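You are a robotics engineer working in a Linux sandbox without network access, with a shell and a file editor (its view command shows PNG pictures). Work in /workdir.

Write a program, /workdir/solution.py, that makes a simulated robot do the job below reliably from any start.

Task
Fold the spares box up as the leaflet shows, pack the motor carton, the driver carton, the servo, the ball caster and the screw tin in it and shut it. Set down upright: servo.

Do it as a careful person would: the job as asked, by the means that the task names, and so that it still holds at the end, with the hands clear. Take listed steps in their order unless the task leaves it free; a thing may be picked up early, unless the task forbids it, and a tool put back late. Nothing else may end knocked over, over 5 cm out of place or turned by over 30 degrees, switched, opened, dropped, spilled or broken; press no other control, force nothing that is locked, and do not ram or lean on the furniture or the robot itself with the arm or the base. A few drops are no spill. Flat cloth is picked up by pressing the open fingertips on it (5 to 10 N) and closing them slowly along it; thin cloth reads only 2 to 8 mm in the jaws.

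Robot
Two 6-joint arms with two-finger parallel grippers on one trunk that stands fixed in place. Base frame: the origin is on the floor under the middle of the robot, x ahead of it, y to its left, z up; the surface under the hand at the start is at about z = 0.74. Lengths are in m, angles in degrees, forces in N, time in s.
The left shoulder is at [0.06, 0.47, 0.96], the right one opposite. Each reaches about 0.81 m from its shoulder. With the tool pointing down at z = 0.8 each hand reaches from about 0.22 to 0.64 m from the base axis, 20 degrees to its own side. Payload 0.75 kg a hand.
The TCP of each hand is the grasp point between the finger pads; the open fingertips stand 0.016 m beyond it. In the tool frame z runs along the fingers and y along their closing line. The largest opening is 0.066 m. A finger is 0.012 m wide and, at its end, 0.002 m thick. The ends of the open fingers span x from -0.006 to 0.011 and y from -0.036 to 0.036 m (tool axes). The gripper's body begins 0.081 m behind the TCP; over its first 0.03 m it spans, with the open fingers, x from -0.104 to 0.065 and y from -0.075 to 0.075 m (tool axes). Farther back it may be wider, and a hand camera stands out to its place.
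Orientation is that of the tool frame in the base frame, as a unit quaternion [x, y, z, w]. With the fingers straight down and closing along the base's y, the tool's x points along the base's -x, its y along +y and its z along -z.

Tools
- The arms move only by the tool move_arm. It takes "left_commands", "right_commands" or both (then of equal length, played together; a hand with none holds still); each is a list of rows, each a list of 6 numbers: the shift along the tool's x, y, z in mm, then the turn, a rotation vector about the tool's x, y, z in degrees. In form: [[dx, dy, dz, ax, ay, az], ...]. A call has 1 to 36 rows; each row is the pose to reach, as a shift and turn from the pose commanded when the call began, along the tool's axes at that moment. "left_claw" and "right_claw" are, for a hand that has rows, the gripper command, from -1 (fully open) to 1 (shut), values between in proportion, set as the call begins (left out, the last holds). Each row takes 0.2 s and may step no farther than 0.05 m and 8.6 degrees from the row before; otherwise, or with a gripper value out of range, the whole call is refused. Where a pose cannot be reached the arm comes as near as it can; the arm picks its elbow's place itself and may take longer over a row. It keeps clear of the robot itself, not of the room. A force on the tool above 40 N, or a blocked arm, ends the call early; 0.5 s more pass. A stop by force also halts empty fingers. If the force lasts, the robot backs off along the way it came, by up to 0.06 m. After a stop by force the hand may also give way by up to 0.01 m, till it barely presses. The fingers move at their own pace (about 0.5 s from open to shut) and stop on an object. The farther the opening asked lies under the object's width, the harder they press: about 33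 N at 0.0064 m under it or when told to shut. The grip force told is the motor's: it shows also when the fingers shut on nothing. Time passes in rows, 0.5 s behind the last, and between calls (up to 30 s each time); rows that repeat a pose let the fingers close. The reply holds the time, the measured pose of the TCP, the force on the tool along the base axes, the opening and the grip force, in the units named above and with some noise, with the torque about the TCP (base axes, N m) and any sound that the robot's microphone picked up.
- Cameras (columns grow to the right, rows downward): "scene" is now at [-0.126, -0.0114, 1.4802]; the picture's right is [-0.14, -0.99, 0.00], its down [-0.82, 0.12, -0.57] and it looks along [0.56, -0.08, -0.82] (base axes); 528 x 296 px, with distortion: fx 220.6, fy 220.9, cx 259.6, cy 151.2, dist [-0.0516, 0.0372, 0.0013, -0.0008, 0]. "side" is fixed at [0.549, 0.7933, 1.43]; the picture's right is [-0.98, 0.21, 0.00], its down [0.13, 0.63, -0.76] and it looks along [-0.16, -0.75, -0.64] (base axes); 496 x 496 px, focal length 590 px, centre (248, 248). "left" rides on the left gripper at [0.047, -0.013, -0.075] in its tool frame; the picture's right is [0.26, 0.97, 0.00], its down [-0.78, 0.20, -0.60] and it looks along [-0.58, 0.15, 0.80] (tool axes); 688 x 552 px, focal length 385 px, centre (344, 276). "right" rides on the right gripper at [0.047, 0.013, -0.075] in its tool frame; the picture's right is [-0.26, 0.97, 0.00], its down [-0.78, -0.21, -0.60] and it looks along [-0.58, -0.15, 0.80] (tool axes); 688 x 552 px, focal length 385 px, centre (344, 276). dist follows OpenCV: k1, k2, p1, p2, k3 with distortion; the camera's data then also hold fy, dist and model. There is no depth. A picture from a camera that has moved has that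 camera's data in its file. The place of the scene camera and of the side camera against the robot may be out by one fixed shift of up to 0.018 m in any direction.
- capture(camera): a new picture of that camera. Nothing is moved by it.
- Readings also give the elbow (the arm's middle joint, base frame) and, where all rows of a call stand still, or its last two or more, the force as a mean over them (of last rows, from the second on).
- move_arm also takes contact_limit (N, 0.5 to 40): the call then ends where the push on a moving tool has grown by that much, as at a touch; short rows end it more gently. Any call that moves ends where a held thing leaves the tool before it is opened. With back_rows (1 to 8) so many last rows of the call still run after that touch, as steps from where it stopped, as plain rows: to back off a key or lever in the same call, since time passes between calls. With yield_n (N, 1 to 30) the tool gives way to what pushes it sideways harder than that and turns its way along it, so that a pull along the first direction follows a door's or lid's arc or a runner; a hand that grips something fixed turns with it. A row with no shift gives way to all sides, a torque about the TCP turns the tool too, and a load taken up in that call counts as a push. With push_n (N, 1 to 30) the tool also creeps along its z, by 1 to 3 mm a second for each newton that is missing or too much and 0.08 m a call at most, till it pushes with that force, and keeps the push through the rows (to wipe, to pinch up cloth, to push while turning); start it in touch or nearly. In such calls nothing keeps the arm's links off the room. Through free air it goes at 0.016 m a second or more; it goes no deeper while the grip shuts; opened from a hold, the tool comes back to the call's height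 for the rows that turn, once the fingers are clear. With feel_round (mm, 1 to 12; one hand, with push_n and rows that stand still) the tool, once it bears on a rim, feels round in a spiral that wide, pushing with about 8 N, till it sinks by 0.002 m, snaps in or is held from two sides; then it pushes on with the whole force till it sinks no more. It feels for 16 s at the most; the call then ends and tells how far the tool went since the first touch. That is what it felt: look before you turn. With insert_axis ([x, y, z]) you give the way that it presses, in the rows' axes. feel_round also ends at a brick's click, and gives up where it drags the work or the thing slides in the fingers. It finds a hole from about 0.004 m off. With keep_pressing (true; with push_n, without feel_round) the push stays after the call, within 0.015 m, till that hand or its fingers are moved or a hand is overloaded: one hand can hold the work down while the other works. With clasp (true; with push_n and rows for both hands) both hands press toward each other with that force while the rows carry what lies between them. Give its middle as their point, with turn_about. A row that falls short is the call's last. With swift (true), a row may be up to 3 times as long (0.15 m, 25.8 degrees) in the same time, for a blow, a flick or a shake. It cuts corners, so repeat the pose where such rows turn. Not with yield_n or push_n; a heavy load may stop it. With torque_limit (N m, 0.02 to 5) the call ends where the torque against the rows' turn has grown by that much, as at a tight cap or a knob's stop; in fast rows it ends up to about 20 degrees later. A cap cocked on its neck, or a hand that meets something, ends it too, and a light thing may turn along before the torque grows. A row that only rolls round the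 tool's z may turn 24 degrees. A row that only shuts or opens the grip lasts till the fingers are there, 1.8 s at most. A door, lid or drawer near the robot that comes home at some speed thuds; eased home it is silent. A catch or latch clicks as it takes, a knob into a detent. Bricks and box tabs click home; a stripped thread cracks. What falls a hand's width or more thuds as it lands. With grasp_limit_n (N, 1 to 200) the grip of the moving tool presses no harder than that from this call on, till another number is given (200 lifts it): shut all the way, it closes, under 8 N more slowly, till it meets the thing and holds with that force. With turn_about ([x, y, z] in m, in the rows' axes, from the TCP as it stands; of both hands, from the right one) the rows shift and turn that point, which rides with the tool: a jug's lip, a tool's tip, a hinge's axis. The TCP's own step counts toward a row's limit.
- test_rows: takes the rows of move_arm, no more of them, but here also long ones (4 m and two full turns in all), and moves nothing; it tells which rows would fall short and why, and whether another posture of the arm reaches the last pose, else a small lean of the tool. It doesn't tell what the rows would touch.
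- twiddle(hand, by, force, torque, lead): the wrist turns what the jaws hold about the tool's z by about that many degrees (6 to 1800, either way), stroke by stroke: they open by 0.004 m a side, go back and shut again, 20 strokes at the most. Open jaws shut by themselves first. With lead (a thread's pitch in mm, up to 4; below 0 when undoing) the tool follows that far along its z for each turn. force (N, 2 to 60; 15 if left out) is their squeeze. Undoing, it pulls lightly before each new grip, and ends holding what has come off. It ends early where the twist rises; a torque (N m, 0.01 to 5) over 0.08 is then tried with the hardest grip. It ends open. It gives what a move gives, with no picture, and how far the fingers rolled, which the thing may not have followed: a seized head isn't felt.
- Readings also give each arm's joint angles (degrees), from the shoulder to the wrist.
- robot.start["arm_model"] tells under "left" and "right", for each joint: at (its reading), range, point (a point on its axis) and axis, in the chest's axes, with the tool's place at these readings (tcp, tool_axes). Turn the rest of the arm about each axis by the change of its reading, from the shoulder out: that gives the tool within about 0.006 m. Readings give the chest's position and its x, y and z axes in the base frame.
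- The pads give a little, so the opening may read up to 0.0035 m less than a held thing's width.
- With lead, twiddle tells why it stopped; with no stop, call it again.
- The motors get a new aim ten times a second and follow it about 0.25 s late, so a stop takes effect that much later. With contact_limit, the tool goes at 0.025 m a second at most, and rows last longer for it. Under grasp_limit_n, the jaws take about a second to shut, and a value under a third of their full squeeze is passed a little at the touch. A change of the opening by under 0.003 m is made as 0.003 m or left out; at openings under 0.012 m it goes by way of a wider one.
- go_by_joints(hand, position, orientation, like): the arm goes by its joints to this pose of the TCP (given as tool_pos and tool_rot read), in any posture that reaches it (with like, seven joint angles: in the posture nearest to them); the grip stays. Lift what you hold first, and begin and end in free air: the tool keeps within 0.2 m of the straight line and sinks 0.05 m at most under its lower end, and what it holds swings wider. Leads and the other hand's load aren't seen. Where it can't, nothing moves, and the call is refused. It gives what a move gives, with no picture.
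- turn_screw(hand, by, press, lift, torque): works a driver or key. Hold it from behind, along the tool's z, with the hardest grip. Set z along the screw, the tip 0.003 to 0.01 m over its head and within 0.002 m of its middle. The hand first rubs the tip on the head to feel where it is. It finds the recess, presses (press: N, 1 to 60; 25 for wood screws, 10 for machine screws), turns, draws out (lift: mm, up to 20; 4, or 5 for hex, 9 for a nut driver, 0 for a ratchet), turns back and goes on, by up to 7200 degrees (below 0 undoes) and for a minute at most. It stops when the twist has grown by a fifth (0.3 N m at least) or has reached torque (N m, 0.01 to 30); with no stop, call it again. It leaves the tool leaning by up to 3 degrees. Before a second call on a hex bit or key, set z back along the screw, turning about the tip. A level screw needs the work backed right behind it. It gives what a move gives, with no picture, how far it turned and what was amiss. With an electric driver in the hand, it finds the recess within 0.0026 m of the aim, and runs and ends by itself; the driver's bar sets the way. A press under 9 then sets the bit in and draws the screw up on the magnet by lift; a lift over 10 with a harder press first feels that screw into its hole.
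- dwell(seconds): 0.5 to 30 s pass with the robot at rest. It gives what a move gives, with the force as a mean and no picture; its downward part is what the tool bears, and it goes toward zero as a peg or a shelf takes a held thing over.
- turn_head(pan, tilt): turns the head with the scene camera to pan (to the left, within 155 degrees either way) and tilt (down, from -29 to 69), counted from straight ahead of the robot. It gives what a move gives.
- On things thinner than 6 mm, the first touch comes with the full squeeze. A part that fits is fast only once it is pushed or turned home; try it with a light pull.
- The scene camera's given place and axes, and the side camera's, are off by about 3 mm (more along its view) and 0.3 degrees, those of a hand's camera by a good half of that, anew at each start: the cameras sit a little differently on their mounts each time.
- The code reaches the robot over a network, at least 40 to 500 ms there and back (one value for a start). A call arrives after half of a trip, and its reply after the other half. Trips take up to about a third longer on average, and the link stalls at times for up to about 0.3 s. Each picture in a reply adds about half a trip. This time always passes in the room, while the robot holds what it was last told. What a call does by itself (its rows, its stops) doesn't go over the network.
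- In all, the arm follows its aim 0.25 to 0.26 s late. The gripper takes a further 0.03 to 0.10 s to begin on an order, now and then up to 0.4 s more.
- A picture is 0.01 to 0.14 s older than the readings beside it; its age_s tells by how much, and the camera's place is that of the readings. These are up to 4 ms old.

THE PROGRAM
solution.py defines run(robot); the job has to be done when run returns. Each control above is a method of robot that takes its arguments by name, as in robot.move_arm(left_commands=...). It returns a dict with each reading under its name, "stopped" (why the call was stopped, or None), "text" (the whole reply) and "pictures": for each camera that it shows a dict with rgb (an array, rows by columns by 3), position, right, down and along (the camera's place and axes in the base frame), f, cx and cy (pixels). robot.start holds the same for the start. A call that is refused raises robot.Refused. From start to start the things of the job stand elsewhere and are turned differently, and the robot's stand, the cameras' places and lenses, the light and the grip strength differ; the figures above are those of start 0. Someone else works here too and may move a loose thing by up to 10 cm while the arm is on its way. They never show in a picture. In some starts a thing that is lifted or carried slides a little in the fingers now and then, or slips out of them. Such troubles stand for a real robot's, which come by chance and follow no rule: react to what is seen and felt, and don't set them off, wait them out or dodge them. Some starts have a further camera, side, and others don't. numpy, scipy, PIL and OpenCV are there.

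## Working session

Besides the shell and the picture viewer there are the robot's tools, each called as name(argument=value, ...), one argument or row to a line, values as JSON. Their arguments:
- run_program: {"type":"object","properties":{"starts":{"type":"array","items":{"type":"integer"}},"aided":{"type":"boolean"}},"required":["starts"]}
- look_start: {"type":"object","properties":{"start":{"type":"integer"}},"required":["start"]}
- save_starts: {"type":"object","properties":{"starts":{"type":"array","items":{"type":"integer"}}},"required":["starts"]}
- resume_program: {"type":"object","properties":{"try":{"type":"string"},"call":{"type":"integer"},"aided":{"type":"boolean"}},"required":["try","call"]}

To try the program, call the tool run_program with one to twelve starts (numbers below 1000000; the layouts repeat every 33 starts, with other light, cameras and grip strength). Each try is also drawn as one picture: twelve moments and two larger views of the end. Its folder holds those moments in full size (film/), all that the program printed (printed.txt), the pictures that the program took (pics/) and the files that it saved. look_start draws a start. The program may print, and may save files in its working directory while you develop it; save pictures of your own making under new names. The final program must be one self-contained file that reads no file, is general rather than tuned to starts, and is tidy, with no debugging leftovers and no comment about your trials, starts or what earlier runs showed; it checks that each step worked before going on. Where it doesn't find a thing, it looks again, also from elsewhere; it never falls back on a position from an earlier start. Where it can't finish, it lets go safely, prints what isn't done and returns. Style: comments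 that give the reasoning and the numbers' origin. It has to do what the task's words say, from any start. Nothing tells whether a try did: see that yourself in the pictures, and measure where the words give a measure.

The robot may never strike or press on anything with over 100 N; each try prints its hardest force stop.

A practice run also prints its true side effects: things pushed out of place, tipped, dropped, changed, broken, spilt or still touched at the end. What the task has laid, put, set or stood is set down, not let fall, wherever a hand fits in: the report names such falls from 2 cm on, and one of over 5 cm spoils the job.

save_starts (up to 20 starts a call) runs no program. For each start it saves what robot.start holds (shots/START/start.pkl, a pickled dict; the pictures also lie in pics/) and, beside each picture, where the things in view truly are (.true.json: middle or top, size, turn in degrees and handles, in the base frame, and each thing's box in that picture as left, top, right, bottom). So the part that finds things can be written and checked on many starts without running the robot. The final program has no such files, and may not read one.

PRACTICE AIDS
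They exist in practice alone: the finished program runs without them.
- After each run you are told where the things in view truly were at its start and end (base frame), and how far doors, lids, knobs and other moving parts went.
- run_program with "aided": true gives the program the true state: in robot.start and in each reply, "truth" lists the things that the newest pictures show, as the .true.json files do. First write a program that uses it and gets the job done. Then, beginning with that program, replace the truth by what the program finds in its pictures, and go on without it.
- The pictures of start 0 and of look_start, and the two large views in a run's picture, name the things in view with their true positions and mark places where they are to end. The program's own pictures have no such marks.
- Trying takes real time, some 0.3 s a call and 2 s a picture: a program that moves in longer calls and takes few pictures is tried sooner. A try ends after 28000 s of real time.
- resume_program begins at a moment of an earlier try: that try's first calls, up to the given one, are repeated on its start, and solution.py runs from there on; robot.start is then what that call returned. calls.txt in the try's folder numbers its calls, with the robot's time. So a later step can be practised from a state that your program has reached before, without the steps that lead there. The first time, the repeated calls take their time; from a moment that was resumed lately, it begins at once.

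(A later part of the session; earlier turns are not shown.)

View /workdir/pics/t.png

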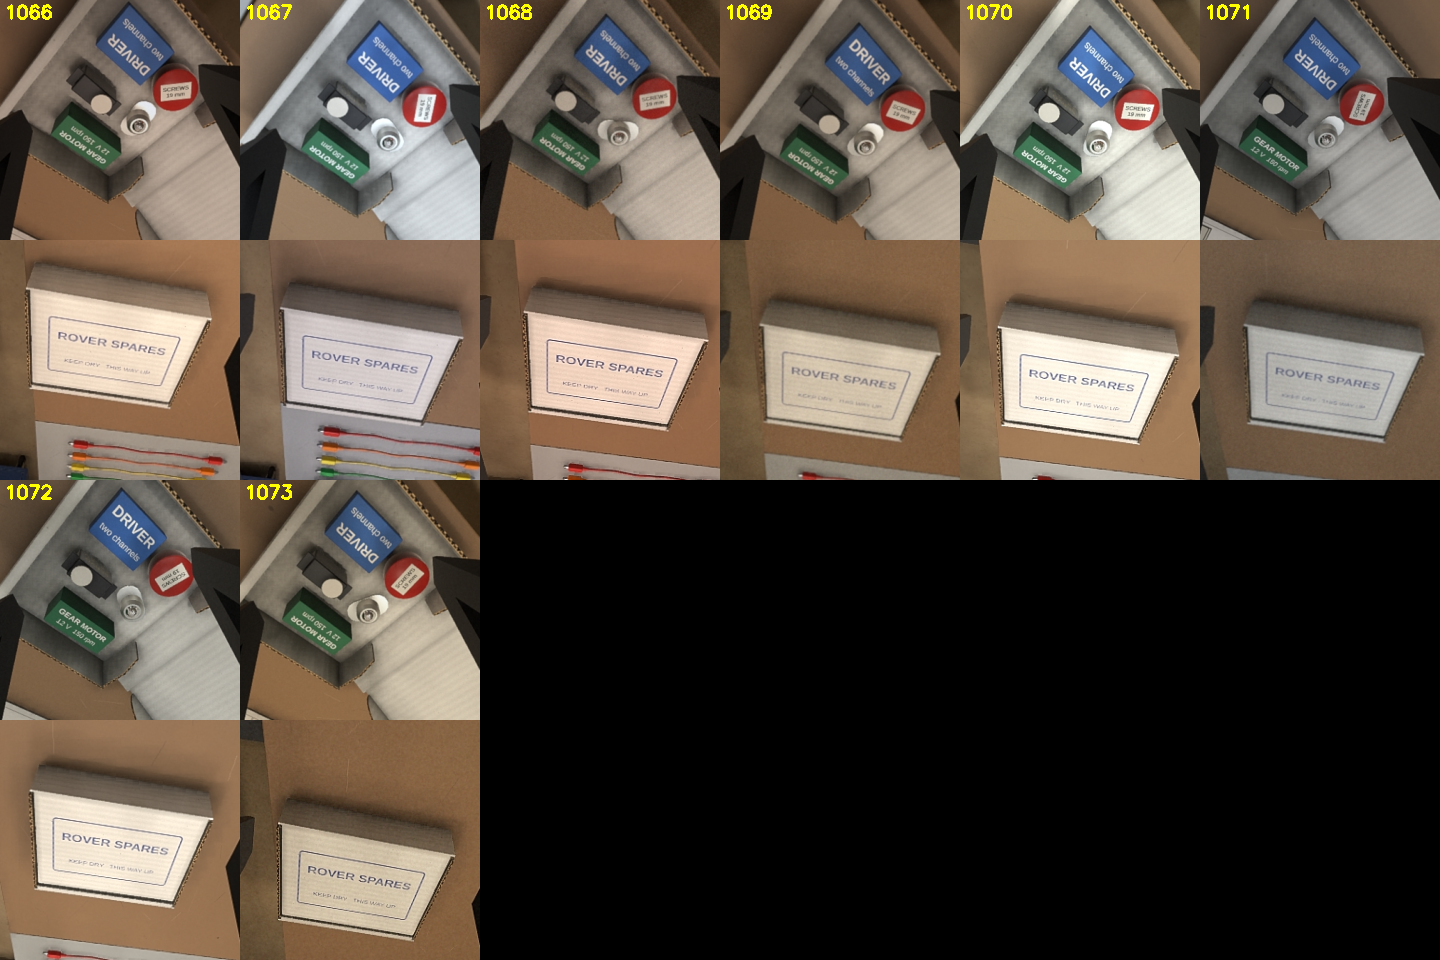

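run_program(
  starts=[1098,1074,1075,1076,1077,1078,1079,1080,1081,1082,1083,1084],
)

```text
start 1098: the program ran to its end; ended at 1759 s after 954 calls; force stops 0; side effects: none; picture: runs/084_start1098/film.png
truly, at the start (base frame, m): spares box middle [0.405, 0.204, 0.741], turned -1.0 degrees; motor carton middle [0.575, -0.116, 0.755], turned -162.0 degrees; spares box inside top [0.405, 0.205, 0.743], turned -1.0 degrees; driver carton middle [0.545, -0.037, 0.749], turned 162.0 degrees; servo middle [0.459, -0.108, 0.755], turned -75.0 degrees; ball caster middle [0.407, -0.014, 0.751], turned -108.0 degrees; screw tin middle [0.311, -0.057, 0.75], turned -21.0 degrees; spares box back wall middle [0.405, 0.303, 0.741], turned to -0.0 degrees (shut 90.0, open 0.0); spares box front wall middle [0.404, 0.104, 0.741], turned to -0.0 degrees (shut 90.0, open 0.0); spares box left side middle [0.29, 0.205, 0.741], turned to 0.0 degrees (shut 90.0, open 0.0); spares box right side middle [0.519, 0.203, 0.741], turned to 0.0 degrees (shut 90.0, open 0.0); spares box wall top middle [0.403, 0.078, 0.741], turned to -0.0 degrees (shut 90.0, open 0.0); spares box left back ear middle [0.292, 0.303, 0.741], turned to 0.0 degrees (shut 90.0, open 0.0); spares box right back ear middle [0.519, 0.301, 0.741], turned to 0.0 degrees (shut 90.0, open 0.0); spares box left front ear middle [0.29, 0.103, 0.741], turned to -0.0 degrees (shut 90.0, open 0.0); spares box inner wall middle [0.403, 0.053, 0.741], turned to 0.0 degrees (shut 90.0, open 0.0)
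truly, at the end (base frame, m): spares box middle [0.357, 0.002, 0.741], turned -1.0 degrees; motor carton middle [0.409, 0.009, 0.758], turned -91.0 degrees; spares box inside top [0.357, 0.004, 0.743], turned -1.0 degrees; driver carton middle [0.31, -0.017, 0.752], turned -91.0 degrees; servo middle [0.363, -0.025, 0.758], turned -91.0 degrees; ball caster middle [0.363, 0.046, 0.754], turned -109.0 degrees; screw tin middle [0.31, 0.041, 0.753], turned -15.0 degrees; green plug middle [0.331, -0.315, 0.746], turned -90.0 degrees; green lead middle [0.455, -0.317, 0.743]; yellow plug middle [0.331, -0.27, 0.746], turned -90.0 degrees; yellow lead middle [0.455, -0.272, 0.743]; orange plug middle [0.331, -0.225, 0.746], turned -90.0 degrees; orange lead middle [0.455, -0.227, 0.743]; green plug middle [0.579, -0.315, 0.746], turned -90.0 degrees; red plug middle [0.331, -0.18, 0.746], turned -90.0 degrees; yellow plug middle [0.579, -0.27, 0.746], turned -90.0 degrees
truly, parts that move: spares box back wall turns from 90 (shut) to 0 (open) degrees: -0 at the start, -11.2 to 90.6 on the way, 87.2 at the end; spares box front wall turns from 90 (shut) to 0 (open) degrees: -0 at the start, -1.7 to 91.2 on the way, 89.5 at the end; spares box left side turns from 90 (shut) to 0 (open) degrees: 0 at the start, -0.1 to 130.7 on the way, 89.2 at the end; spares box right side turns from 90 (shut) to 0 (open) degrees: 0 at the start, -0.1 to 131.1 on the way, 89.2 at the end; spares box wall top turns from 90 (shut) to 0 (open) degrees: -0 at the start, -0.1 to 97.1 on the way, 83.9 at the end; spares box left back ear turns from 90 (shut) to 0 (open) degrees: 0 at the start, 0 to 142.7 on the way, 89.5 at the end; spares box right back ear turns from 90 (shut) to 0 (open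) degrees: 0 at the start, 0 to 141.8 on the way, 89.5 at the end; spares box left front ear turns from 90 (shut) to 0 (open) degrees: -0 at the start, -2.6 to 140.6 on the way, 89.6 at the end
beginning the step anew: stopped in row 6 (right hand): the held thing left the tool; the commanded pose is now the measured one
beginning the step anew: the servo has been moved

start 1074: the program ran to its end; ended at 1743 s after 858 calls; force stops 0; side effects: none; picture: runs/084_start1074/film.png
truly, at the start (base frame, m): spares box middle [0.361, 0.179, 0.741], turned -15.0 degrees; motor carton middle [0.62, -0.043, 0.755], turned 139.0 degrees; spares box inside top [0.361, 0.181, 0.743], turned -15.0 degrees; driver carton middle [0.498, -0.17, 0.749], turned -142.0 degrees; servo middle [0.476, -0.04, 0.755], turned -92.0 degrees; ball caster middle [0.348, -0.122, 0.751], turned 136.0 degrees; screw tin middle [0.268, -0.06, 0.75], turned 48.0 degrees; red plug middle [0.281, -0.23, 0.746], turned -90.0 degrees; red lead middle [0.405, -0.232, 0.743]; orange plug middle [0.281, -0.275, 0.746], turned -90.0 degrees; spares box inner wall middle [0.321, 0.034, 0.741], turned to 0.0 degrees (shut 90.0, open 0.0); orange lead middle [0.405, -0.277, 0.743]; spares box wall top middle [0.328, 0.058, 0.741], turned to -0.0 degrees (shut 90.0, open 0.0); yellow plug middle [0.281, -0.32, 0.746], turned -90.0 degrees; spares box back wall middle [0.387, 0.275, 0.741], turned to -0.0 degrees (shut 90.0, open 0.0); spares box front wall middle [0.335, 0.083, 0.741], turned to -0.0 degrees (shut 90.0, open 0.0)
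truly, at the end (base frame, m): spares box middle [0.36, -0.004, 0.741], turned -1.0 degrees; motor carton middle [0.413, 0.001, 0.758], turned -91.0 degrees; spares box inside top [0.361, -0.002, 0.743], turned -1.0 degrees; driver carton middle [0.313, -0.025, 0.752], turned -92.0 degrees; servo middle [0.365, -0.024, 0.758], turned -92.0 degrees; ball caster middle [0.365, 0.036, 0.754], turned 141.0 degrees; screw tin middle [0.315, 0.034, 0.753], turned 61.0 degrees; green plug middle [0.281, -0.365, 0.746], turned -90.0 degrees; green lead middle [0.405, -0.367, 0.743]; yellow plug middle [0.281, -0.32, 0.746], turned -90.0 degrees; yellow lead middle [0.405, -0.322, 0.743]; orange plug middle [0.281, -0.275, 0.746], turned -90.0 degrees; orange lead middle [0.405, -0.277, 0.743]; green plug middle [0.529, -0.365, 0.746], turned -90.0 degrees; yellow plug middle [0.529, -0.32, 0.746], turned -90.0 degrees; red plug middle [0.281, -0.23, 0.746], turned -90.0 degrees
truly, parts that move: spares box inner wall turns from 90 (shut) to 0 (open) degrees: 0 at the start, -0.1 to 109.8 on the way, 96.3 at the end; spares box wall top turns from 90 (shut) to 0 (open) degrees: -0 at the start, -0.1 to 96.4 on the way, 84.2 at the end; spares box back wall turns from 90 (shut) to 0 (open) degrees: -0 at the start, -11.3 to 90.6 on the way, 87.2 at the end; spares box front wall turns from 90 (shut) to 0 (open) degrees: -0 at the start, -2 to 90.8 on the way, 89.5 at the end; spares box left lid wing turns from 90 (shut) to 0 (open) degrees: 0 at the start, -0.3 to 143.4 on the way, 87.5 at the end; spares box lid flap turns from 90 (shut) to 0 (open) degrees: 0 at the start, -13.7 to 104.9 on the way, 85 at the end; spares box lid turns from 90 (shut) to 0 (open) degrees: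 0 at the start, -5.9 to 93 on the way, 93 at the end; spares box left back ear turns from 90 (shut) to 0 (open) degrees: 0 at the start, 0 to 142.2 on the way, 89.3 at the end

start 1075: the program ran to its end; ended at 1446 s after 829 calls; force stops 0; side effects: none; picture: runs/084_start1075/film.png
truly, at the start (base frame, m): spares box middle [0.426, 0.165, 0.741], turned 8.0 degrees; motor carton middle [0.581, -0.086, 0.755], turned -58.0 degrees; spares box inside top [0.426, 0.167, 0.743], turned 8.0 degrees; driver carton middle [0.472, -0.176, 0.749], turned 147.0 degrees; servo middle [0.413, -0.071, 0.755], turned -164.0 degrees; ball caster middle [0.348, -0.119, 0.751], turned -99.0 degrees; screw tin middle [0.269, -0.057, 0.75], turned 94.0 degrees; spares box left side middle [0.313, 0.15, 0.741], turned to 0.0 degrees (shut 90.0, open 0.0); spares box left front ear middle [0.327, 0.049, 0.741], turned to -0.0 degrees (shut 90.0, open 0.0); spares box left back ear middle [0.3, 0.248, 0.741], turned to 0.0 degrees (shut 90.0, open 0.0); spares box front wall middle [0.439, 0.067, 0.741], turned to -0.0 degrees (shut 90.0, open 0.0); spares box back wall middle [0.413, 0.264, 0.741], turned to -0.0 degrees (shut 90.0, open 0.0); red plug middle [0.281, -0.23, 0.746], turned -90.0 degrees; spares box wall top middle [0.443, 0.041, 0.741], turned to -0.0 degrees (shut 90.0, open 0.0); spares box inner wall middle [0.446, 0.016, 0.741], turned to 0.0 degrees (shut 90.0, open 0.0); orange plug middle [0.281, -0.275, 0.746], turned -90.0 degrees
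truly, at the end (base frame, m): spares box middle [0.363, -0.004, 0.741], turned -1.0 degrees; motor carton middle [0.416, 0.001, 0.758], turned 88.0 degrees; spares box inside top [0.363, -0.002, 0.743], turned -1.0 degrees; driver carton middle [0.318, -0.025, 0.752], turned -92.0 degrees; servo middle [0.371, -0.025, 0.758], turned -91.0 degrees; ball caster middle [0.37, 0.035, 0.754], turned -122.0 degrees; screw tin middle [0.32, 0.034, 0.753], turned 107.0 degrees; green plug middle [0.281, -0.365, 0.746], turned -90.0 degrees; green lead middle [0.405, -0.367, 0.743]; yellow plug middle [0.281, -0.32, 0.746], turned -90.0 degrees; yellow lead middle [0.405, -0.322, 0.743]; orange plug middle [0.281, -0.275, 0.746], turned -90.0 degrees; green plug middle [0.529, -0.365, 0.746], turned -90.0 degrees; orange lead middle [0.405, -0.277, 0.743]; yellow plug middle [0.529, -0.32, 0.746], turned -90.0 degrees; red plug middle [0.281, -0.23, 0.746], turned -90.0 degrees
truly, parts that move: spares box left side turns from 90 (shut) to 0 (open) degrees: 0 at the start, -0.1 to 130.5 on the way, 88.6 at the end; spares box left front ear turns from 90 (shut) to 0 (open) degrees: -0 at the start, -0.8 to 141.1 on the way, 89.6 at the end; spares box left back ear turns from 90 (shut) to 0 (open) degrees: 0 at the start, 0 to 142.2 on the way, 89.4 at the end; spares box front wall turns from 90 (shut) to 0 (open) degrees: -0 at the start, -1.8 to 90.9 on the way, 89.4 at the end; spares box back wall turns from 90 (shut) to 0 (open) degrees: -0 at the start, -4.9 to 90.6 on the way, 87.6 at the end; spares box wall top turns from 90 (shut) to 0 (open) degrees: -0 at the start, -0.1 to 97.6 on the way, 85.4 at the end; spares box inner wall turns from 90 (shut) to 0 (open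) degrees: 0 at the start, 0 to 110.3 on the way, 95.2 at the end; spares box lid flap turns from 90 (shut) to 0 (open) degrees: 0 at the start, -14.2 to 103.5 on the way, 85.1 at the end

start 1076: the program ran to its end; ended at 1424 s after 764 calls; force stops 0; side effects: none; picture: runs/084_start1076/film.png
truly, at the start (base frame, m): spares box middle [0.472, 0.04, 0.741], turned -3.0 degrees; motor carton middle [0.562, -0.17, 0.755], turned -73.0 degrees; spares box inside top [0.472, 0.042, 0.743], turned -3.0 degrees; driver carton middle [0.668, -0.192, 0.749], turned 0.0 degrees; servo middle [0.438, -0.186, 0.755], turned -21.0 degrees; ball caster middle [0.37, -0.187, 0.751], turned -179.0 degrees; screw tin middle [0.3, -0.182, 0.75], turned -163.0 degrees; red plug middle [0.331, -0.28, 0.746], turned -90.0 degrees; spares box left side middle [0.358, 0.046, 0.741], turned to 0.0 degrees (shut 90.0, open 0.0); orange plug middle [0.331, -0.325, 0.746], turned -90.0 degrees; spares box left back ear middle [0.363, 0.145, 0.741], turned to 0.0 degrees (shut 90.0, open 0.0); red lead middle [0.455, -0.282, 0.743]; spares box left front ear middle [0.353, -0.056, 0.741], turned to -0.0 degrees (shut 90.0, open 0.0); orange lead middle [0.455, -0.327, 0.743]; yellow plug middle [0.331, -0.37, 0.746], turned -90.0 degrees; spares box inner wall middle [0.464, -0.11, 0.741], turned to 0.0 degrees (shut 90.0, open 0.0)
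truly, at the end (base frame, m): spares box middle [0.36, -0.001, 0.741], turned -1.0 degrees; motor carton middle [0.414, 0.007, 0.758], turned -91.0 degrees; spares box inside top [0.361, 0.001, 0.743], turned -1.0 degrees; driver carton middle [0.316, -0.021, 0.752], turned 89.0 degrees; servo middle [0.368, -0.025, 0.758], turned 89.0 degrees; ball caster middle [0.369, 0.041, 0.754], turned 179.0 degrees; screw tin middle [0.316, 0.034, 0.753], turned -165.0 degrees; green plug middle [0.331, -0.415, 0.746], turned -90.0 degrees; yellow plug middle [0.331, -0.37, 0.746], turned -90.0 degrees; green lead middle [0.455, -0.417, 0.743]; orange plug middle [0.331, -0.325, 0.746], turned -90.0 degrees; yellow lead middle [0.455, -0.372, 0.743]; orange lead middle [0.455, -0.327, 0.743]; red plug middle [0.331, -0.28, 0.746], turned -90.0 degrees; red lead middle [0.455, -0.282, 0.743]; green plug middle [0.579, -0.415, 0.746], turned -90.0 degrees
truly, parts that move: spares box left side turns from 90 (shut) to 0 (open) degrees: 0 at the start, -0.1 to 130.5 on the way, 89.2 at the end; spares box left back ear turns from 90 (shut) to 0 (open) degrees: 0 at the start, 0 to 142.8 on the way, 89.9 at the end; spares box left front ear turns from 90 (shut) to 0 (open) degrees: -0 at the start, -1.8 to 141 on the way, 89.6 at the end; spares box inner wall turns from 90 (shut) to 0 (open) degrees: 0 at the start, 0 to 109 on the way, 95.6 at the end; spares box wall top turns from 90 (shut) to 0 (open) degrees: -0 at the start, -0.1 to 97.3 on the way, 84.9 at the end; spares box lid flap turns from 90 (shut) to 0 (open) degrees: 0 at the start, -15.6 to 104.7 on the way, 85 at the end; spares box back wall turns from 90 (shut) to 0 (open) degrees: -0 at the start, -3.8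 to 90.6 on the way, 87.5 at the end; spares box lid turns from 90 (shut) to 0 (open) degrees: 0 at the start, -0.7 to 93.1 on the way, 93.1 at the end

start 1077: the program ran to its end; ended at 1553 s after 894 calls; force stops 0; side effects: none; picture: runs/084_start1077/film.png
truly, at the start (base frame, m): spares box middle [0.366, 0.163, 0.741], turned -14.0 degrees; motor carton middle [0.488, -0.143, 0.755], turned 28.0 degrees; spares box inside top [0.367, 0.165, 0.743], turned -14.0 degrees; driver carton middle [0.544, -0.03, 0.749], turned -86.0 degrees; servo middle [0.455, -0.064, 0.755], turned -120.0 degrees; ball caster middle [0.373, -0.092, 0.751], turned 85.0 degrees; screw tin middle [0.292, -0.085, 0.75], turned -32.0 degrees; spares box right side middle [0.477, 0.136, 0.741], turned to 0.0 degrees (shut 90.0, open 0.0); spares box front wall middle [0.343, 0.066, 0.741], turned to -0.0 degrees (shut 90.0, open 0.0); spares box back wall middle [0.39, 0.259, 0.741], turned to -0.0 degrees (shut 90.0, open 0.0); spares box wall top middle [0.336, 0.041, 0.741], turned to -0.0 degrees (shut 90.0, open 0.0); spares box right front ear middle [0.453, 0.037, 0.741], turned to -0.0 degrees (shut 90.0, open 0.0); spares box right back ear middle [0.5, 0.232, 0.741], turned to 0.0 degrees (shut 90.0, open 0.0); red plug middle [0.281, -0.23, 0.746], turned -90.0 degrees; spares box inner wall middle [0.33, 0.017, 0.741], turned to 0.0 degrees (shut 90.0, open 0.0); spares box left side middle [0.255, 0.19, 0.741], turned to 0.0 degrees (shut 90.0, open 0.0)
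truly, at the end (base frame, m): spares box middle [0.363, -0.002, 0.741], turned -1.0 degrees; motor carton middle [0.416, 0.002, 0.758], turned 88.0 degrees; spares box inside top [0.363, 0.0, 0.743], turned -1.0 degrees; driver carton middle [0.317, -0.024, 0.752], turned -91.0 degrees; servo middle [0.37, -0.023, 0.758], turned -91.0 degrees; ball caster middle [0.37, 0.034, 0.754], turned 83.0 degrees; screw tin middle [0.318, 0.034, 0.753], turned -27.0 degrees; green plug middle [0.281, -0.365, 0.746], turned -90.0 degrees; green lead middle [0.405, -0.367, 0.743]; yellow plug middle [0.281, -0.32, 0.746], turned -90.0 degrees; yellow lead middle [0.405, -0.322, 0.743]; orange plug middle [0.281, -0.275, 0.746], turned -90.0 degrees; orange lead middle [0.405, -0.277, 0.743]; green plug middle [0.529, -0.365, 0.746], turned -90.0 degrees; yellow plug middle [0.529, -0.32, 0.746], turned -90.0 degrees; red plug middle [0.281, -0.23, 0.746], turned -90.0 degrees
truly, parts that move: spares box right side turns from 90 (shut) to 0 (open) degrees: 0 at the start, -0.1 to 131.6 on the way, 89.1 at the end; spares box front wall turns from 90 (shut) to 0 (open) degrees: -0 at the start, -0.7 to 91 on the way, 89.5 at the end; spares box back wall turns from 90 (shut) to 0 (open) degrees: -0 at the start, -4.8 to 90.6 on the way, 87.3 at the end; spares box wall top turns from 90 (shut) to 0 (open) degrees: -0 at the start, -0.1 to 97.7 on the way, 82 at the end; spares box right front ear turns from 90 (shut) to 0 (open) degrees: -0 at the start, -0.7 to 140.2 on the way, 89.6 at the end; spares box right back ear turns from 90 (shut) to 0 (open) degrees: 0 at the start, 0 to 142.4 on the way, 89.7 at the end; spares box inner wall turns from 90 (shut) to 0 (open)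 degrees: 0 at the start, 0 to 109.7 on the way, 98.4 at the end; spares box left side turns from 90 (shut) to 0 (open) degrees: 0 at the start, -0.1 to 132.6 on the way, 88.7 at the end

start 1078: the program ran to its end; ended at 1601 s after 827 calls; force stops 0; side effects: none; picture: runs/084_start1078/film.png
truly, at the start (base frame, m): spares box middle [0.424, 0.088, 0.741], turned 15.0 degrees; motor carton middle [0.494, -0.147, 0.755], turned -127.0 degrees; spares box inside top [0.423, 0.089, 0.743], turned 15.0 degrees; driver carton middle [0.649, -0.164, 0.749], turned 96.0 degrees; servo middle [0.575, -0.14, 0.755], turned 173.0 degrees; ball caster middle [0.387, -0.184, 0.751], turned 55.0 degrees; screw tin middle [0.312, -0.142, 0.75], turned 90.0 degrees; red plug middle [0.331, -0.28, 0.746], turned -90.0 degrees; spares box left side middle [0.313, 0.059, 0.741], turned to 0.0 degrees (shut 90.0, open 0.0); spares box left back ear middle [0.289, 0.154, 0.741], turned to 0.0 degrees (shut 90.0, open 0.0); red lead middle [0.455, -0.282, 0.743]; orange plug middle [0.331, -0.325, 0.746], turned -90.0 degrees; spares box left front ear middle [0.339, -0.04, 0.741], turned to -0.0 degrees (shut 90.0, open 0.0); orange lead middle [0.455, -0.327, 0.743]; yellow plug middle [0.331, -0.37, 0.746], turned -90.0 degrees; spares box back wall middle [0.399, 0.184, 0.741], turned to -0.0 degrees (shut 90.0, open 0.0)
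truly, at the end (base frame, m): spares box middle [0.359, -0.003, 0.741], turned -1.0 degrees; motor carton middle [0.412, 0.002, 0.758], turned -91.0 degrees; spares box inside top [0.359, -0.002, 0.743], turned -1.0 degrees; driver carton middle [0.314, -0.021, 0.752], turned -91.0 degrees; servo middle [0.366, -0.023, 0.758], turned -91.0 degrees; ball caster middle [0.368, 0.039, 0.754], turned 54.0 degrees; screw tin middle [0.314, 0.036, 0.753], turned 89.0 degrees; green plug middle [0.331, -0.415, 0.746], turned -90.0 degrees; yellow plug middle [0.331, -0.37, 0.746], turned -90.0 degrees; green lead middle [0.455, -0.417, 0.743]; orange plug middle [0.331, -0.325, 0.746], turned -90.0 degrees; yellow lead middle [0.455, -0.372, 0.743]; orange lead middle [0.455, -0.327, 0.743]; red plug middle [0.331, -0.28, 0.746], turned -90.0 degrees; red lead middle [0.455, -0.282, 0.743]; green plug middle [0.579, -0.415, 0.746], turned -90.0 degrees
truly, parts that move: spares box left side turns from 90 (shut) to 0 (open) degrees: 0 at the start, -0.1 to 130.5 on the way, 88.7 at the end; spares box left back ear turns from 90 (shut) to 0 (open) degrees: 0 at the start, 0 to 142.7 on the way, 89.4 at the end; spares box left front ear turns from 90 (shut) to 0 (open) degrees: -0 at the start, -2 to 140.6 on the way, 89.6 at the end; spares box back wall turns from 90 (shut) to 0 (open) degrees: -0 at the start, -9.7 to 90.6 on the way, 88.1 at the end; spares box lid flap turns from 90 (shut) to 0 (open) degrees: 0 at the start, -15.5 to 110 on the way, 87.8 at the end; spares box inner wall turns from 90 (shut) to 0 (open) degrees: 0 at the start, 0 to 109.2 on the way, 97.5 at the end; spares box lid turns from 90 (shut) to 0 (open) degrees: 0 at the start, -7.1 to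 92 on the way, 92 at the end; spares box left lid wing turns from 90 (shut) to 0 (open) degrees: 0 at the start, -0.2 to 142.2 on the way, 87.5 at the end

start 1079: the program ran to its end; ended at 1488 s after 831 calls; force stops 0; side effects: none; picture: runs/084_start1079/film.png
truly, at the start (base frame, m): spares box middle [0.367, 0.147, 0.741], turned -21.0 degrees; motor carton middle [0.544, -0.049, 0.755], turned 67.0 degrees; spares box inside top [0.368, 0.149, 0.743], turned -21.0 degrees; driver carton middle [0.455, -0.099, 0.749], turned -26.0 degrees; servo middle [0.589, -0.124, 0.755], turned 180.0 degrees; ball caster middle [0.281, -0.136, 0.751], turned 13.0 degrees; screw tin middle [0.291, -0.067, 0.75], turned 19.0 degrees; red plug middle [0.281, -0.23, 0.746], turned -90.0 degrees; red lead middle [0.405, -0.232, 0.743]; spares box front wall middle [0.331, 0.055, 0.741], turned to -0.0 degrees (shut 90.0, open 0.0); spares box wall top middle [0.322, 0.031, 0.741], turned to -0.0 degrees (shut 90.0, open 0.0); spares box inner wall middle [0.313, 0.007, 0.741], turned to 0.0 degrees (shut 90.0, open 0.0); orange plug middle [0.281, -0.275, 0.746], turned -90.0 degrees; spares box left side middle [0.261, 0.189, 0.741], turned to 0.0 degrees (shut 90.0, open 0.0); spares box left front ear middle [0.224, 0.094, 0.741], turned to -0.0 degrees (shut 90.0, open 0.0); orange lead middle [0.405, -0.277, 0.743]
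truly, at the end (base frame, m): spares box middle [0.358, 0.0, 0.741], turned 0.0 degrees; motor carton middle [0.409, 0.008, 0.758], turned 90.0 degrees; spares box inside top [0.358, 0.002, 0.743], turned 0.0 degrees; driver carton middle [0.312, -0.022, 0.752], turned 90.0 degrees; servo middle [0.364, -0.019, 0.758], turned -90.0 degrees; ball caster middle [0.365, 0.041, 0.754], turned 3.0 degrees; screw tin middle [0.311, 0.038, 0.753], turned 33.0 degrees; green plug middle [0.281, -0.365, 0.746], turned -90.0 degrees; green lead middle [0.405, -0.367, 0.743]; yellow plug middle [0.281, -0.32, 0.746], turned -90.0 degrees; yellow lead middle [0.405, -0.322, 0.743]; orange plug middle [0.281, -0.275, 0.746], turned -90.0 degrees; orange lead middle [0.405, -0.277, 0.743]; green plug middle [0.529, -0.365, 0.746], turned -90.0 degrees; yellow plug middle [0.529, -0.32, 0.746], turned -90.0 degrees; red plug middle [0.281, -0.23, 0.746], turned -90.0 degrees
truly, parts that move: spares box front wall turns from 90 (shut) to 0 (open) degrees: -0 at the start, -0.5 to 90.8 on the way, 89.4 at the end; spares box wall top turns from 90 (shut) to 0 (open) degrees: -0 at the start, -0.1 to 97.5 on the way, 85.3 at the end; spares box inner wall turns from 90 (shut) to 0 (open) degrees: 0 at the start, 0 to 109.7 on the way, 95.2 at the end; spares box left side turns from 90 (shut) to 0 (open) degrees: 0 at the start, -0.2 to 130.2 on the way, 88.6 at the end; spares box left front ear turns from 90 (shut) to 0 (open) degrees: -0 at the start, -1.5 to 141.2 on the way, 89.6 at the end; spares box left lid wing turns from 90 (shut) to 0 (open) degrees: 0 at the start, -0.2 to 144.2 on the way, 87.4 at the end; spares box lid flap turns from 90 (shut) to 0 (open) degrees: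 0 at the start, -14.6 to 104.2 on the way, 85.4 at the end; spares box right front ear turns from 90 (shut) to 0 (open) degrees: -0 at the start, -0.9 to 140 on the way, 89.6 at the end
beginning the step anew: the motor carton has been moved

start 1080: the program ran to its end; ended at 1539 s after 784 calls; force stops 0; side effects: none; picture: runs/084_start1080/film.png
truly, at the start (base frame, m): spares box middle [0.39, 0.084, 0.741], turned 20.0 degrees; motor carton middle [0.489, -0.168, 0.755], turned 49.0 degrees; spares box inside top [0.39, 0.086, 0.743], turned 20.0 degrees; driver carton middle [0.38, -0.152, 0.749], turned 112.0 degrees; servo middle [0.608, -0.182, 0.755], turned -175.0 degrees; ball caster middle [0.369, -0.225, 0.751], turned -96.0 degrees; screw tin middle [0.275, -0.178, 0.75], turned -166.0 degrees; spares box left side middle [0.283, 0.046, 0.741], turned to 0.0 degrees (shut 90.0, open 0.0); spares box back wall middle [0.357, 0.178, 0.741], turned to -0.0 degrees (shut 90.0, open 0.0); spares box left back ear middle [0.25, 0.139, 0.741], turned to 0.0 degrees (shut 90.0, open 0.0); spares box front wall middle [0.424, -0.009, 0.741], turned to -0.0 degrees (shut 90.0, open 0.0); red lead middle [0.405, -0.282, 0.743]; spares box left front ear middle [0.317, -0.05, 0.741], turned to -0.0 degrees (shut 90.0, open 0.0); orange lead middle [0.405, -0.327, 0.743]; spares box wall top middle [0.432, -0.033, 0.741], turned to -0.0 degrees (shut 90.0, open 0.0); red plug middle [0.281, -0.28, 0.746], turned -90.0 degrees
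truly, at the end (base frame, m): spares box middle [0.358, 0.0, 0.741], turned -1.0 degrees; motor carton middle [0.41, 0.005, 0.758], turned 90.0 degrees; spares box inside top [0.358, 0.002, 0.743], turned -1.0 degrees; driver carton middle [0.312, -0.021, 0.752], turned 89.0 degrees; servo middle [0.364, -0.019, 0.758], turned -92.0 degrees; ball caster middle [0.365, 0.039, 0.754], turned -97.0 degrees; screw tin middle [0.313, 0.038, 0.753], turned -167.0 degrees; green plug middle [0.281, -0.415, 0.746], turned -90.0 degrees; green lead middle [0.405, -0.417, 0.743]; yellow plug middle [0.281, -0.37, 0.746], turned -90.0 degrees; yellow lead middle [0.405, -0.372, 0.743]; orange plug middle [0.281, -0.325, 0.746], turned -90.0 degrees; orange lead middle [0.405, -0.327, 0.743]; green plug middle [0.529, -0.415, 0.746], turned -90.0 degrees; red plug middle [0.281, -0.28, 0.746], turned -90.0 degrees; red lead middle [0.405, -0.282, 0.743]
truly, parts that move: spares box left side turns from 90 (shut) to 0 (open) degrees: 0 at the start, -0.2 to 130.3 on the way, 88.5 at the end; spares box back wall turns from 90 (shut) to 0 (open) degrees: -0 at the start, -1.4 to 90.6 on the way, 87.2 at the end; spares box left back ear turns from 90 (shut) to 0 (open) degrees: 0 at the start, 0 to 142.7 on the way, 89.3 at the end; spares box front wall turns from 90 (shut) to 0 (open) degrees: -0 at the start, -2.6 to 91.3 on the way, 89.6 at the end; spares box left front ear turns from 90 (shut) to 0 (open) degrees: -0 at the start, -1.3 to 141.1 on the way, 89.6 at the end; spares box wall top turns from 90 (shut) to 0 (open) degrees: -0 at the start, -0.2 to 94.4 on the way, 79.4 at the end; spares box lid flap turns from 90 (shut) to 0 (open) degrees: 0 at the start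, -16 to 105.3 on the way, 84.8 at the end; spares box lid turns from 90 (shut) to 0 (open) degrees: 0 at the start, -0.5 to 93.2 on the way, 93.2 at the end

start 1081: the program ran to its end; ended at 1549 s after 779 calls; force stops 0; side effects: none; picture: runs/084_start1081/film.png
truly, at the start (base frame, m): spares box middle [0.391, 0.063, 0.741], turned -27.0 degrees; motor carton middle [0.595, -0.227, 0.755], turned 42.0 degrees; spares box inside top [0.391, 0.064, 0.743], turned -27.0 degrees; driver carton middle [0.313, -0.236, 0.749], turned -15.0 degrees; servo middle [0.553, -0.144, 0.755], turned -54.0 degrees; ball caster middle [0.507, -0.235, 0.751], turned 51.0 degrees; screw tin middle [0.353, -0.162, 0.75], turned 46.0 degrees; orange lead middle [0.455, -0.377, 0.743]; yellow lead middle [0.455, -0.422, 0.743]; red lead middle [0.455, -0.332, 0.743]; orange plug middle [0.331, -0.375, 0.746], turned -90.0 degrees; spares box left side middle [0.288, 0.114, 0.741], turned to 0.0 degrees (shut 90.0, open 0.0); green lead middle [0.455, -0.467, 0.743]; yellow plug middle [0.331, -0.42, 0.746], turned -90.0 degrees; red plug middle [0.331, -0.33, 0.746], turned -90.0 degrees; green plug middle [0.331, -0.465, 0.746], turned -90.0 degrees
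truly, at the end (base frame, m): spares box middle [0.36, -0.002, 0.741], turned 0.0 degrees; motor carton middle [0.414, 0.006, 0.758], turned 89.0 degrees; spares box inside top [0.36, -0.001, 0.743], turned 0.0 degrees; driver carton middle [0.313, -0.022, 0.752], turned 89.0 degrees; servo middle [0.365, -0.023, 0.758], turned -91.0 degrees; ball caster middle [0.366, 0.038, 0.754], turned 50.0 degrees; screw tin middle [0.313, 0.036, 0.753], turned 46.0 degrees; green plug middle [0.331, -0.465, 0.746], turned -90.0 degrees; yellow plug middle [0.331, -0.42, 0.746], turned -90.0 degrees; orange plug middle [0.331, -0.375, 0.746], turned -90.0 degrees; green lead middle [0.455, -0.467, 0.743]; yellow lead middle [0.455, -0.422, 0.743]; red plug middle [0.331, -0.33, 0.746], turned -90.0 degrees; orange lead middle [0.455, -0.377, 0.743]; red lead middle [0.455, -0.332, 0.743]; green plug middle [0.579, -0.465, 0.746], turned -90.0 degrees
truly, parts that move: spares box left side turns from 90 (shut) to 0 (open) degrees: 0 at the start, -0.1 to 131.2 on the way, 88.8 at the end; spares box left lid wing turns from 90 (shut) to 0 (open) degrees: 0 at the start, 0 to 145.5 on the way, 87.5 at the end; spares box left back ear turns from 90 (shut) to 0 (open) degrees: 0 at the start, 0 to 142.4 on the way, 89.4 at the end; spares box back wall turns from 90 (shut) to 0 (open) degrees: -0 at the start, -2.9 to 90.6 on the way, 87.2 at the end; spares box lid turns from 90 (shut) to 0 (open) degrees: 0 at the start, -4.8 to 92.8 on the way, 92.7 at the end; spares box lid flap turns from 90 (shut) to 0 (open) degrees: 0 at the start, -15.2 to 106.4 on the way, 85.3 at the end; spares box right back ear turns from 90 (shut) to 0 (open) degrees: 0 at the start, 0 to 142.6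 on the way, 89.4 at the end; spares box right lid wing turns from 90 (shut) to 0 (open) degrees: 0 at the start, 0 to 145.5 on the way, 87.5 at the end

start 1082: the program ran to its end; ended at 1625 s after 820 calls; force stops 0; side effects: none; picture: runs/084_start1082/film.png
truly, at the start (base frame, m): spares box middle [0.435, 0.098, 0.741], turned 0.0 degrees; motor carton middle [0.628, -0.105, 0.755], turned -30.0 degrees; spares box inside top [0.434, 0.1, 0.743], turned 0.0 degrees; driver carton middle [0.487, -0.131, 0.749], turned -140.0 degrees; servo middle [0.382, -0.158, 0.755], turned -71.0 degrees; ball caster middle [0.292, -0.205, 0.751], turned -53.0 degrees; screw tin middle [0.321, -0.109, 0.75], turned -80.0 degrees; spares box left side middle [0.32, 0.097, 0.741], turned to 0.0 degrees (shut 90.0, open 0.0); red plug middle [0.331, -0.28, 0.746], turned -90.0 degrees; spares box left back ear middle [0.32, 0.196, 0.741], turned to 0.0 degrees (shut 90.0, open 0.0); red lead middle [0.455, -0.282, 0.743]; orange plug middle [0.331, -0.325, 0.746], turned -90.0 degrees; spares box left front ear middle [0.321, -0.004, 0.741], turned to -0.0 degrees (shut 90.0, open 0.0); spares box inner wall middle [0.435, -0.053, 0.741], turned to 0.0 degrees (shut 90.0, open 0.0); spares box back wall middle [0.434, 0.197, 0.741], turned to -0.0 degrees (shut 90.0, open 0.0); orange lead middle [0.455, -0.327, 0.743]
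truly, at the end (base frame, m): spares box middle [0.357, -0.002, 0.741], turned -2.0 degrees; motor carton middle [0.413, 0.004, 0.758], turned 89.0 degrees; spares box inside top [0.357, -0.001, 0.743], turned -2.0 degrees; driver carton middle [0.311, -0.023, 0.752], turned -92.0 degrees; servo middle [0.363, -0.025, 0.758], turned -92.0 degrees; ball caster middle [0.365, 0.035, 0.754], turned -43.0 degrees; screw tin middle [0.309, 0.034, 0.753], turned -69.0 degrees; green plug middle [0.331, -0.415, 0.746], turned -90.0 degrees; yellow plug middle [0.331, -0.37, 0.746], turned -90.0 degrees; green lead middle [0.455, -0.417, 0.743]; orange plug middle [0.331, -0.325, 0.746], turned -90.0 degrees; yellow lead middle [0.455, -0.372, 0.743]; orange lead middle [0.455, -0.327, 0.743]; red plug middle [0.331, -0.28, 0.746], turned -90.0 degrees; red lead middle [0.455, -0.282, 0.743]; green plug middle [0.579, -0.415, 0.746], turned -90.0 degrees
truly, parts that move: spares box left side turns from 90 (shut) to 0 (open) degrees: 0 at the start, -0.1 to 131 on the way, 88.9 at the end; spares box left back ear turns from 90 (shut) to 0 (open) degrees: 0 at the start, 0 to 142.3 on the way, 89.4 at the end; spares box left front ear turns from 90 (shut) to 0 (open) degrees: -0 at the start, -1.4 to 141.1 on the way, 89.6 at the end; spares box inner wall turns from 90 (shut) to 0 (open) degrees: 0 at the start, 0 to 110.7 on the way, 99.5 at the end; spares box back wall turns from 90 (shut) to 0 (open) degrees: -0 at the start, -4.8 to 90.6 on the way, 87.2 at the end; spares box wall top turns from 90 (shut) to 0 (open) degrees: -0 at the start, -0.1 to 87.1 on the way, 80.9 at the end; spares box front wall turns from 90 (shut) to 0 (open) degrees: -0 at the start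, -3.6 to 91.2 on the way, 89.5 at the end; spares box lid flap turns from 90 (shut) to 0 (open) degrees: 0 at the start, -14.5 to 105.1 on the way, 85.1 at the end
beginning the step anew: the driver carton has been moved

start 1083: the program ran to its end; ended at 1763 s after 797 calls; force stops 0; side effects: none; picture: runs/084_start1083/film.png
truly, at the start (base frame, m): spares box middle [0.473, 0.14, 0.741], turned -6.0 degrees; motor carton middle [0.63, -0.121, 0.755], turned 129.0 degrees; spares box inside top [0.473, 0.142, 0.743], turned -6.0 degrees; driver carton middle [0.486, -0.082, 0.749], turned 173.0 degrees; servo middle [0.456, -0.159, 0.755], turned 44.0 degrees; ball caster middle [0.281, -0.181, 0.751], turned 149.0 degrees; screw tin middle [0.361, -0.147, 0.75], turned 31.0 degrees; red plug middle [0.331, -0.28, 0.746], turned -90.0 degrees; red lead middle [0.455, -0.282, 0.743]; spares box left side middle [0.359, 0.153, 0.741], turned to 0.0 degrees (shut 90.0, open 0.0); spares box inner wall middle [0.456, -0.009, 0.741], turned to 0.0 degrees (shut 90.0, open 0.0); orange plug middle [0.331, -0.325, 0.746], turned -90.0 degrees; spares box left front ear middle [0.348, 0.052, 0.741], turned to -0.0 degrees (shut 90.0, open 0.0); orange lead middle [0.455, -0.327, 0.743]; spares box wall top middle [0.459, 0.016, 0.741], turned to -0.0 degrees (shut 90.0, open 0.0); spares box left back ear middle [0.37, 0.251, 0.741], turned to 0.0 degrees (shut 90.0, open 0.0)
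truly, at the end (base frame, m): spares box middle [0.359, -0.002, 0.741], turned -2.0 degrees; motor carton middle [0.412, 0.004, 0.758], turned -92.0 degrees; spares box inside top [0.359, -0.001, 0.743], turned -2.0 degrees; driver carton middle [0.313, -0.022, 0.752], turned -92.0 degrees; servo middle [0.365, -0.025, 0.758], turned 88.0 degrees; ball caster middle [0.368, 0.038, 0.754], turned 153.0 degrees; screw tin middle [0.315, 0.039, 0.753], turned 30.0 degrees; green plug middle [0.331, -0.415, 0.746], turned -90.0 degrees; yellow plug middle [0.331, -0.37, 0.746], turned -90.0 degrees; green lead middle [0.455, -0.417, 0.743]; orange plug middle [0.331, -0.325, 0.746], turned -90.0 degrees; yellow lead middle [0.455, -0.372, 0.743]; orange lead middle [0.455, -0.327, 0.743]; red plug middle [0.331, -0.28, 0.746], turned -90.0 degrees; red lead middle [0.455, -0.282, 0.743]; green plug middle [0.579, -0.415, 0.746], turned -90.0 degrees
truly, parts that move: spares box left side turns from 90 (shut) to 0 (open) degrees: 0 at the start, -0.1 to 130.5 on the way, 88.8 at the end; spares box inner wall turns from 90 (shut) to 0 (open) degrees: 0 at the start, 0 to 108.7 on the way, 94.3 at the end; spares box left front ear turns from 90 (shut) to 0 (open) degrees: -0 at the start, -1.3 to 140.6 on the way, 89.6 at the end; spares box wall top turns from 90 (shut) to 0 (open) degrees: -0 at the start, -0.1 to 97 on the way, 85.7 at the end; spares box left back ear turns from 90 (shut) to 0 (open) degrees: 0 at the start, 0 to 142.4 on the way, 89.4 at the end; spares box front wall turns from 90 (shut) to 0 (open) degrees: -0 at the start, -4.1 to 91.4 on the way, 89.4 at the end; spares box left lid wing turns from 90 (shut) to 0 (open) degrees: 0 at the start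, 0 to 144.4 on the way, 86.5 at the end; spares box lid flap turns from 90 (shut) to 0 (open) degrees: 0 at the start, -14.9 to 107.2 on the way, 85.2 at the end

start 1084: the program ran to its end; ended at 1386 s after 779 calls; force stops 1, the hardest at 40 N; side effects: none; picture: runs/084_start1084/film.png
truly, at the start (base frame, m): spares box middle [0.441, 0.067, 0.741], turned 1.0 degrees; motor carton middle [0.566, -0.214, 0.755], turned -89.0 degrees; spares box inside top [0.441, 0.069, 0.743], turned 1.0 degrees; driver carton middle [0.663, -0.211, 0.749], turned -44.0 degrees; servo middle [0.453, -0.246, 0.755], turned 126.0 degrees; ball caster middle [0.46, -0.176, 0.751], turned -131.0 degrees; screw tin middle [0.315, -0.143, 0.75], turned 30.0 degrees; red lead middle [0.455, -0.332, 0.743]; orange lead middle [0.455, -0.377, 0.743]; red plug middle [0.579, -0.33, 0.746], turned -90.0 degrees; yellow lead middle [0.455, -0.422, 0.743]; orange plug middle [0.579, -0.375, 0.746], turned -90.0 degrees; red plug middle [0.331, -0.33, 0.746], turned -90.0 degrees; spares box left side middle [0.326, 0.064, 0.741], turned to 0.0 degrees (shut 90.0, open 0.0); yellow plug middle [0.579, -0.42, 0.746], turned -90.0 degrees; orange plug middle [0.331, -0.375, 0.746], turned -90.0 degrees
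truly, at the end (base frame, m): spares box middle [0.358, 0.0, 0.741], turned 0.0 degrees; motor carton middle [0.412, 0.006, 0.758], turned -89.0 degrees; spares box inside top [0.358, 0.001, 0.743], turned 0.0 degrees; driver carton middle [0.312, -0.023, 0.752], turned 90.0 degrees; servo middle [0.364, -0.021, 0.758], turned 90.0 degrees; ball caster middle [0.365, 0.042, 0.754], turned -124.0 degrees; screw tin middle [0.314, 0.036, 0.753], turned 29.0 degrees; green plug middle [0.331, -0.465, 0.746], turned -90.0 degrees; yellow plug middle [0.331, -0.42, 0.746], turned -90.0 degrees; orange plug middle [0.331, -0.375, 0.746], turned -90.0 degrees; green lead middle [0.455, -0.467, 0.743]; yellow lead middle [0.455, -0.422, 0.743]; red plug middle [0.331, -0.33, 0.746], turned -90.0 degrees; orange lead middle [0.455, -0.377, 0.743]; red lead middle [0.455, -0.332, 0.743]; green plug middle [0.579, -0.465, 0.746], turned -90.0 degrees
truly, parts that move: spares box left side turns from 90 (shut) to 0 (open) degrees: 0 at the start, -0.1 to 132 on the way, 90.2 at the end; spares box lid flap turns from 90 (shut) to 0 (open) degrees: 0 at the start, -13.9 to 109.3 on the way, 85.6 at the end; spares box back wall turns from 90 (shut) to 0 (open) degrees: -0 at the start, -1.5 to 90.6 on the way, 87.1 at the end; spares box lid turns from 90 (shut) to 0 (open) degrees: 0 at the start, -0.6 to 92.4 on the way, 92.4 at the end; spares box left back ear turns from 90 (shut) to 0 (open) degrees: 0 at the start, -3.2 to 142.1 on the way, 89.4 at the end; spares box left lid wing turns from 90 (shut) to 0 (open) degrees: 0 at the start, -0.3 to 143.3 on the way, 87.7 at the end; spares box right back ear turns from 90 (shut) to 0 (open) degrees: 0 at the start, -3.9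 to 142 on the way, 89.3 at the end; spares box right lid wing turns from 90 (shut) to 0 (open) degrees: 0 at the start, 0 to 145.1 on the way, 87.4 at the end
beginning the step anew: stopped in row 1 (left hand): the force on the tool passed its limit at 40 N (the readings are from after the stop); the commanded pose is now the measured one
```

```bash
cd /workdir; cmp solution.py runs/084_start1074/solution.py && echo same; cp -r src v/src_082; cd v; python t_last.py 084
```

```text
same
```

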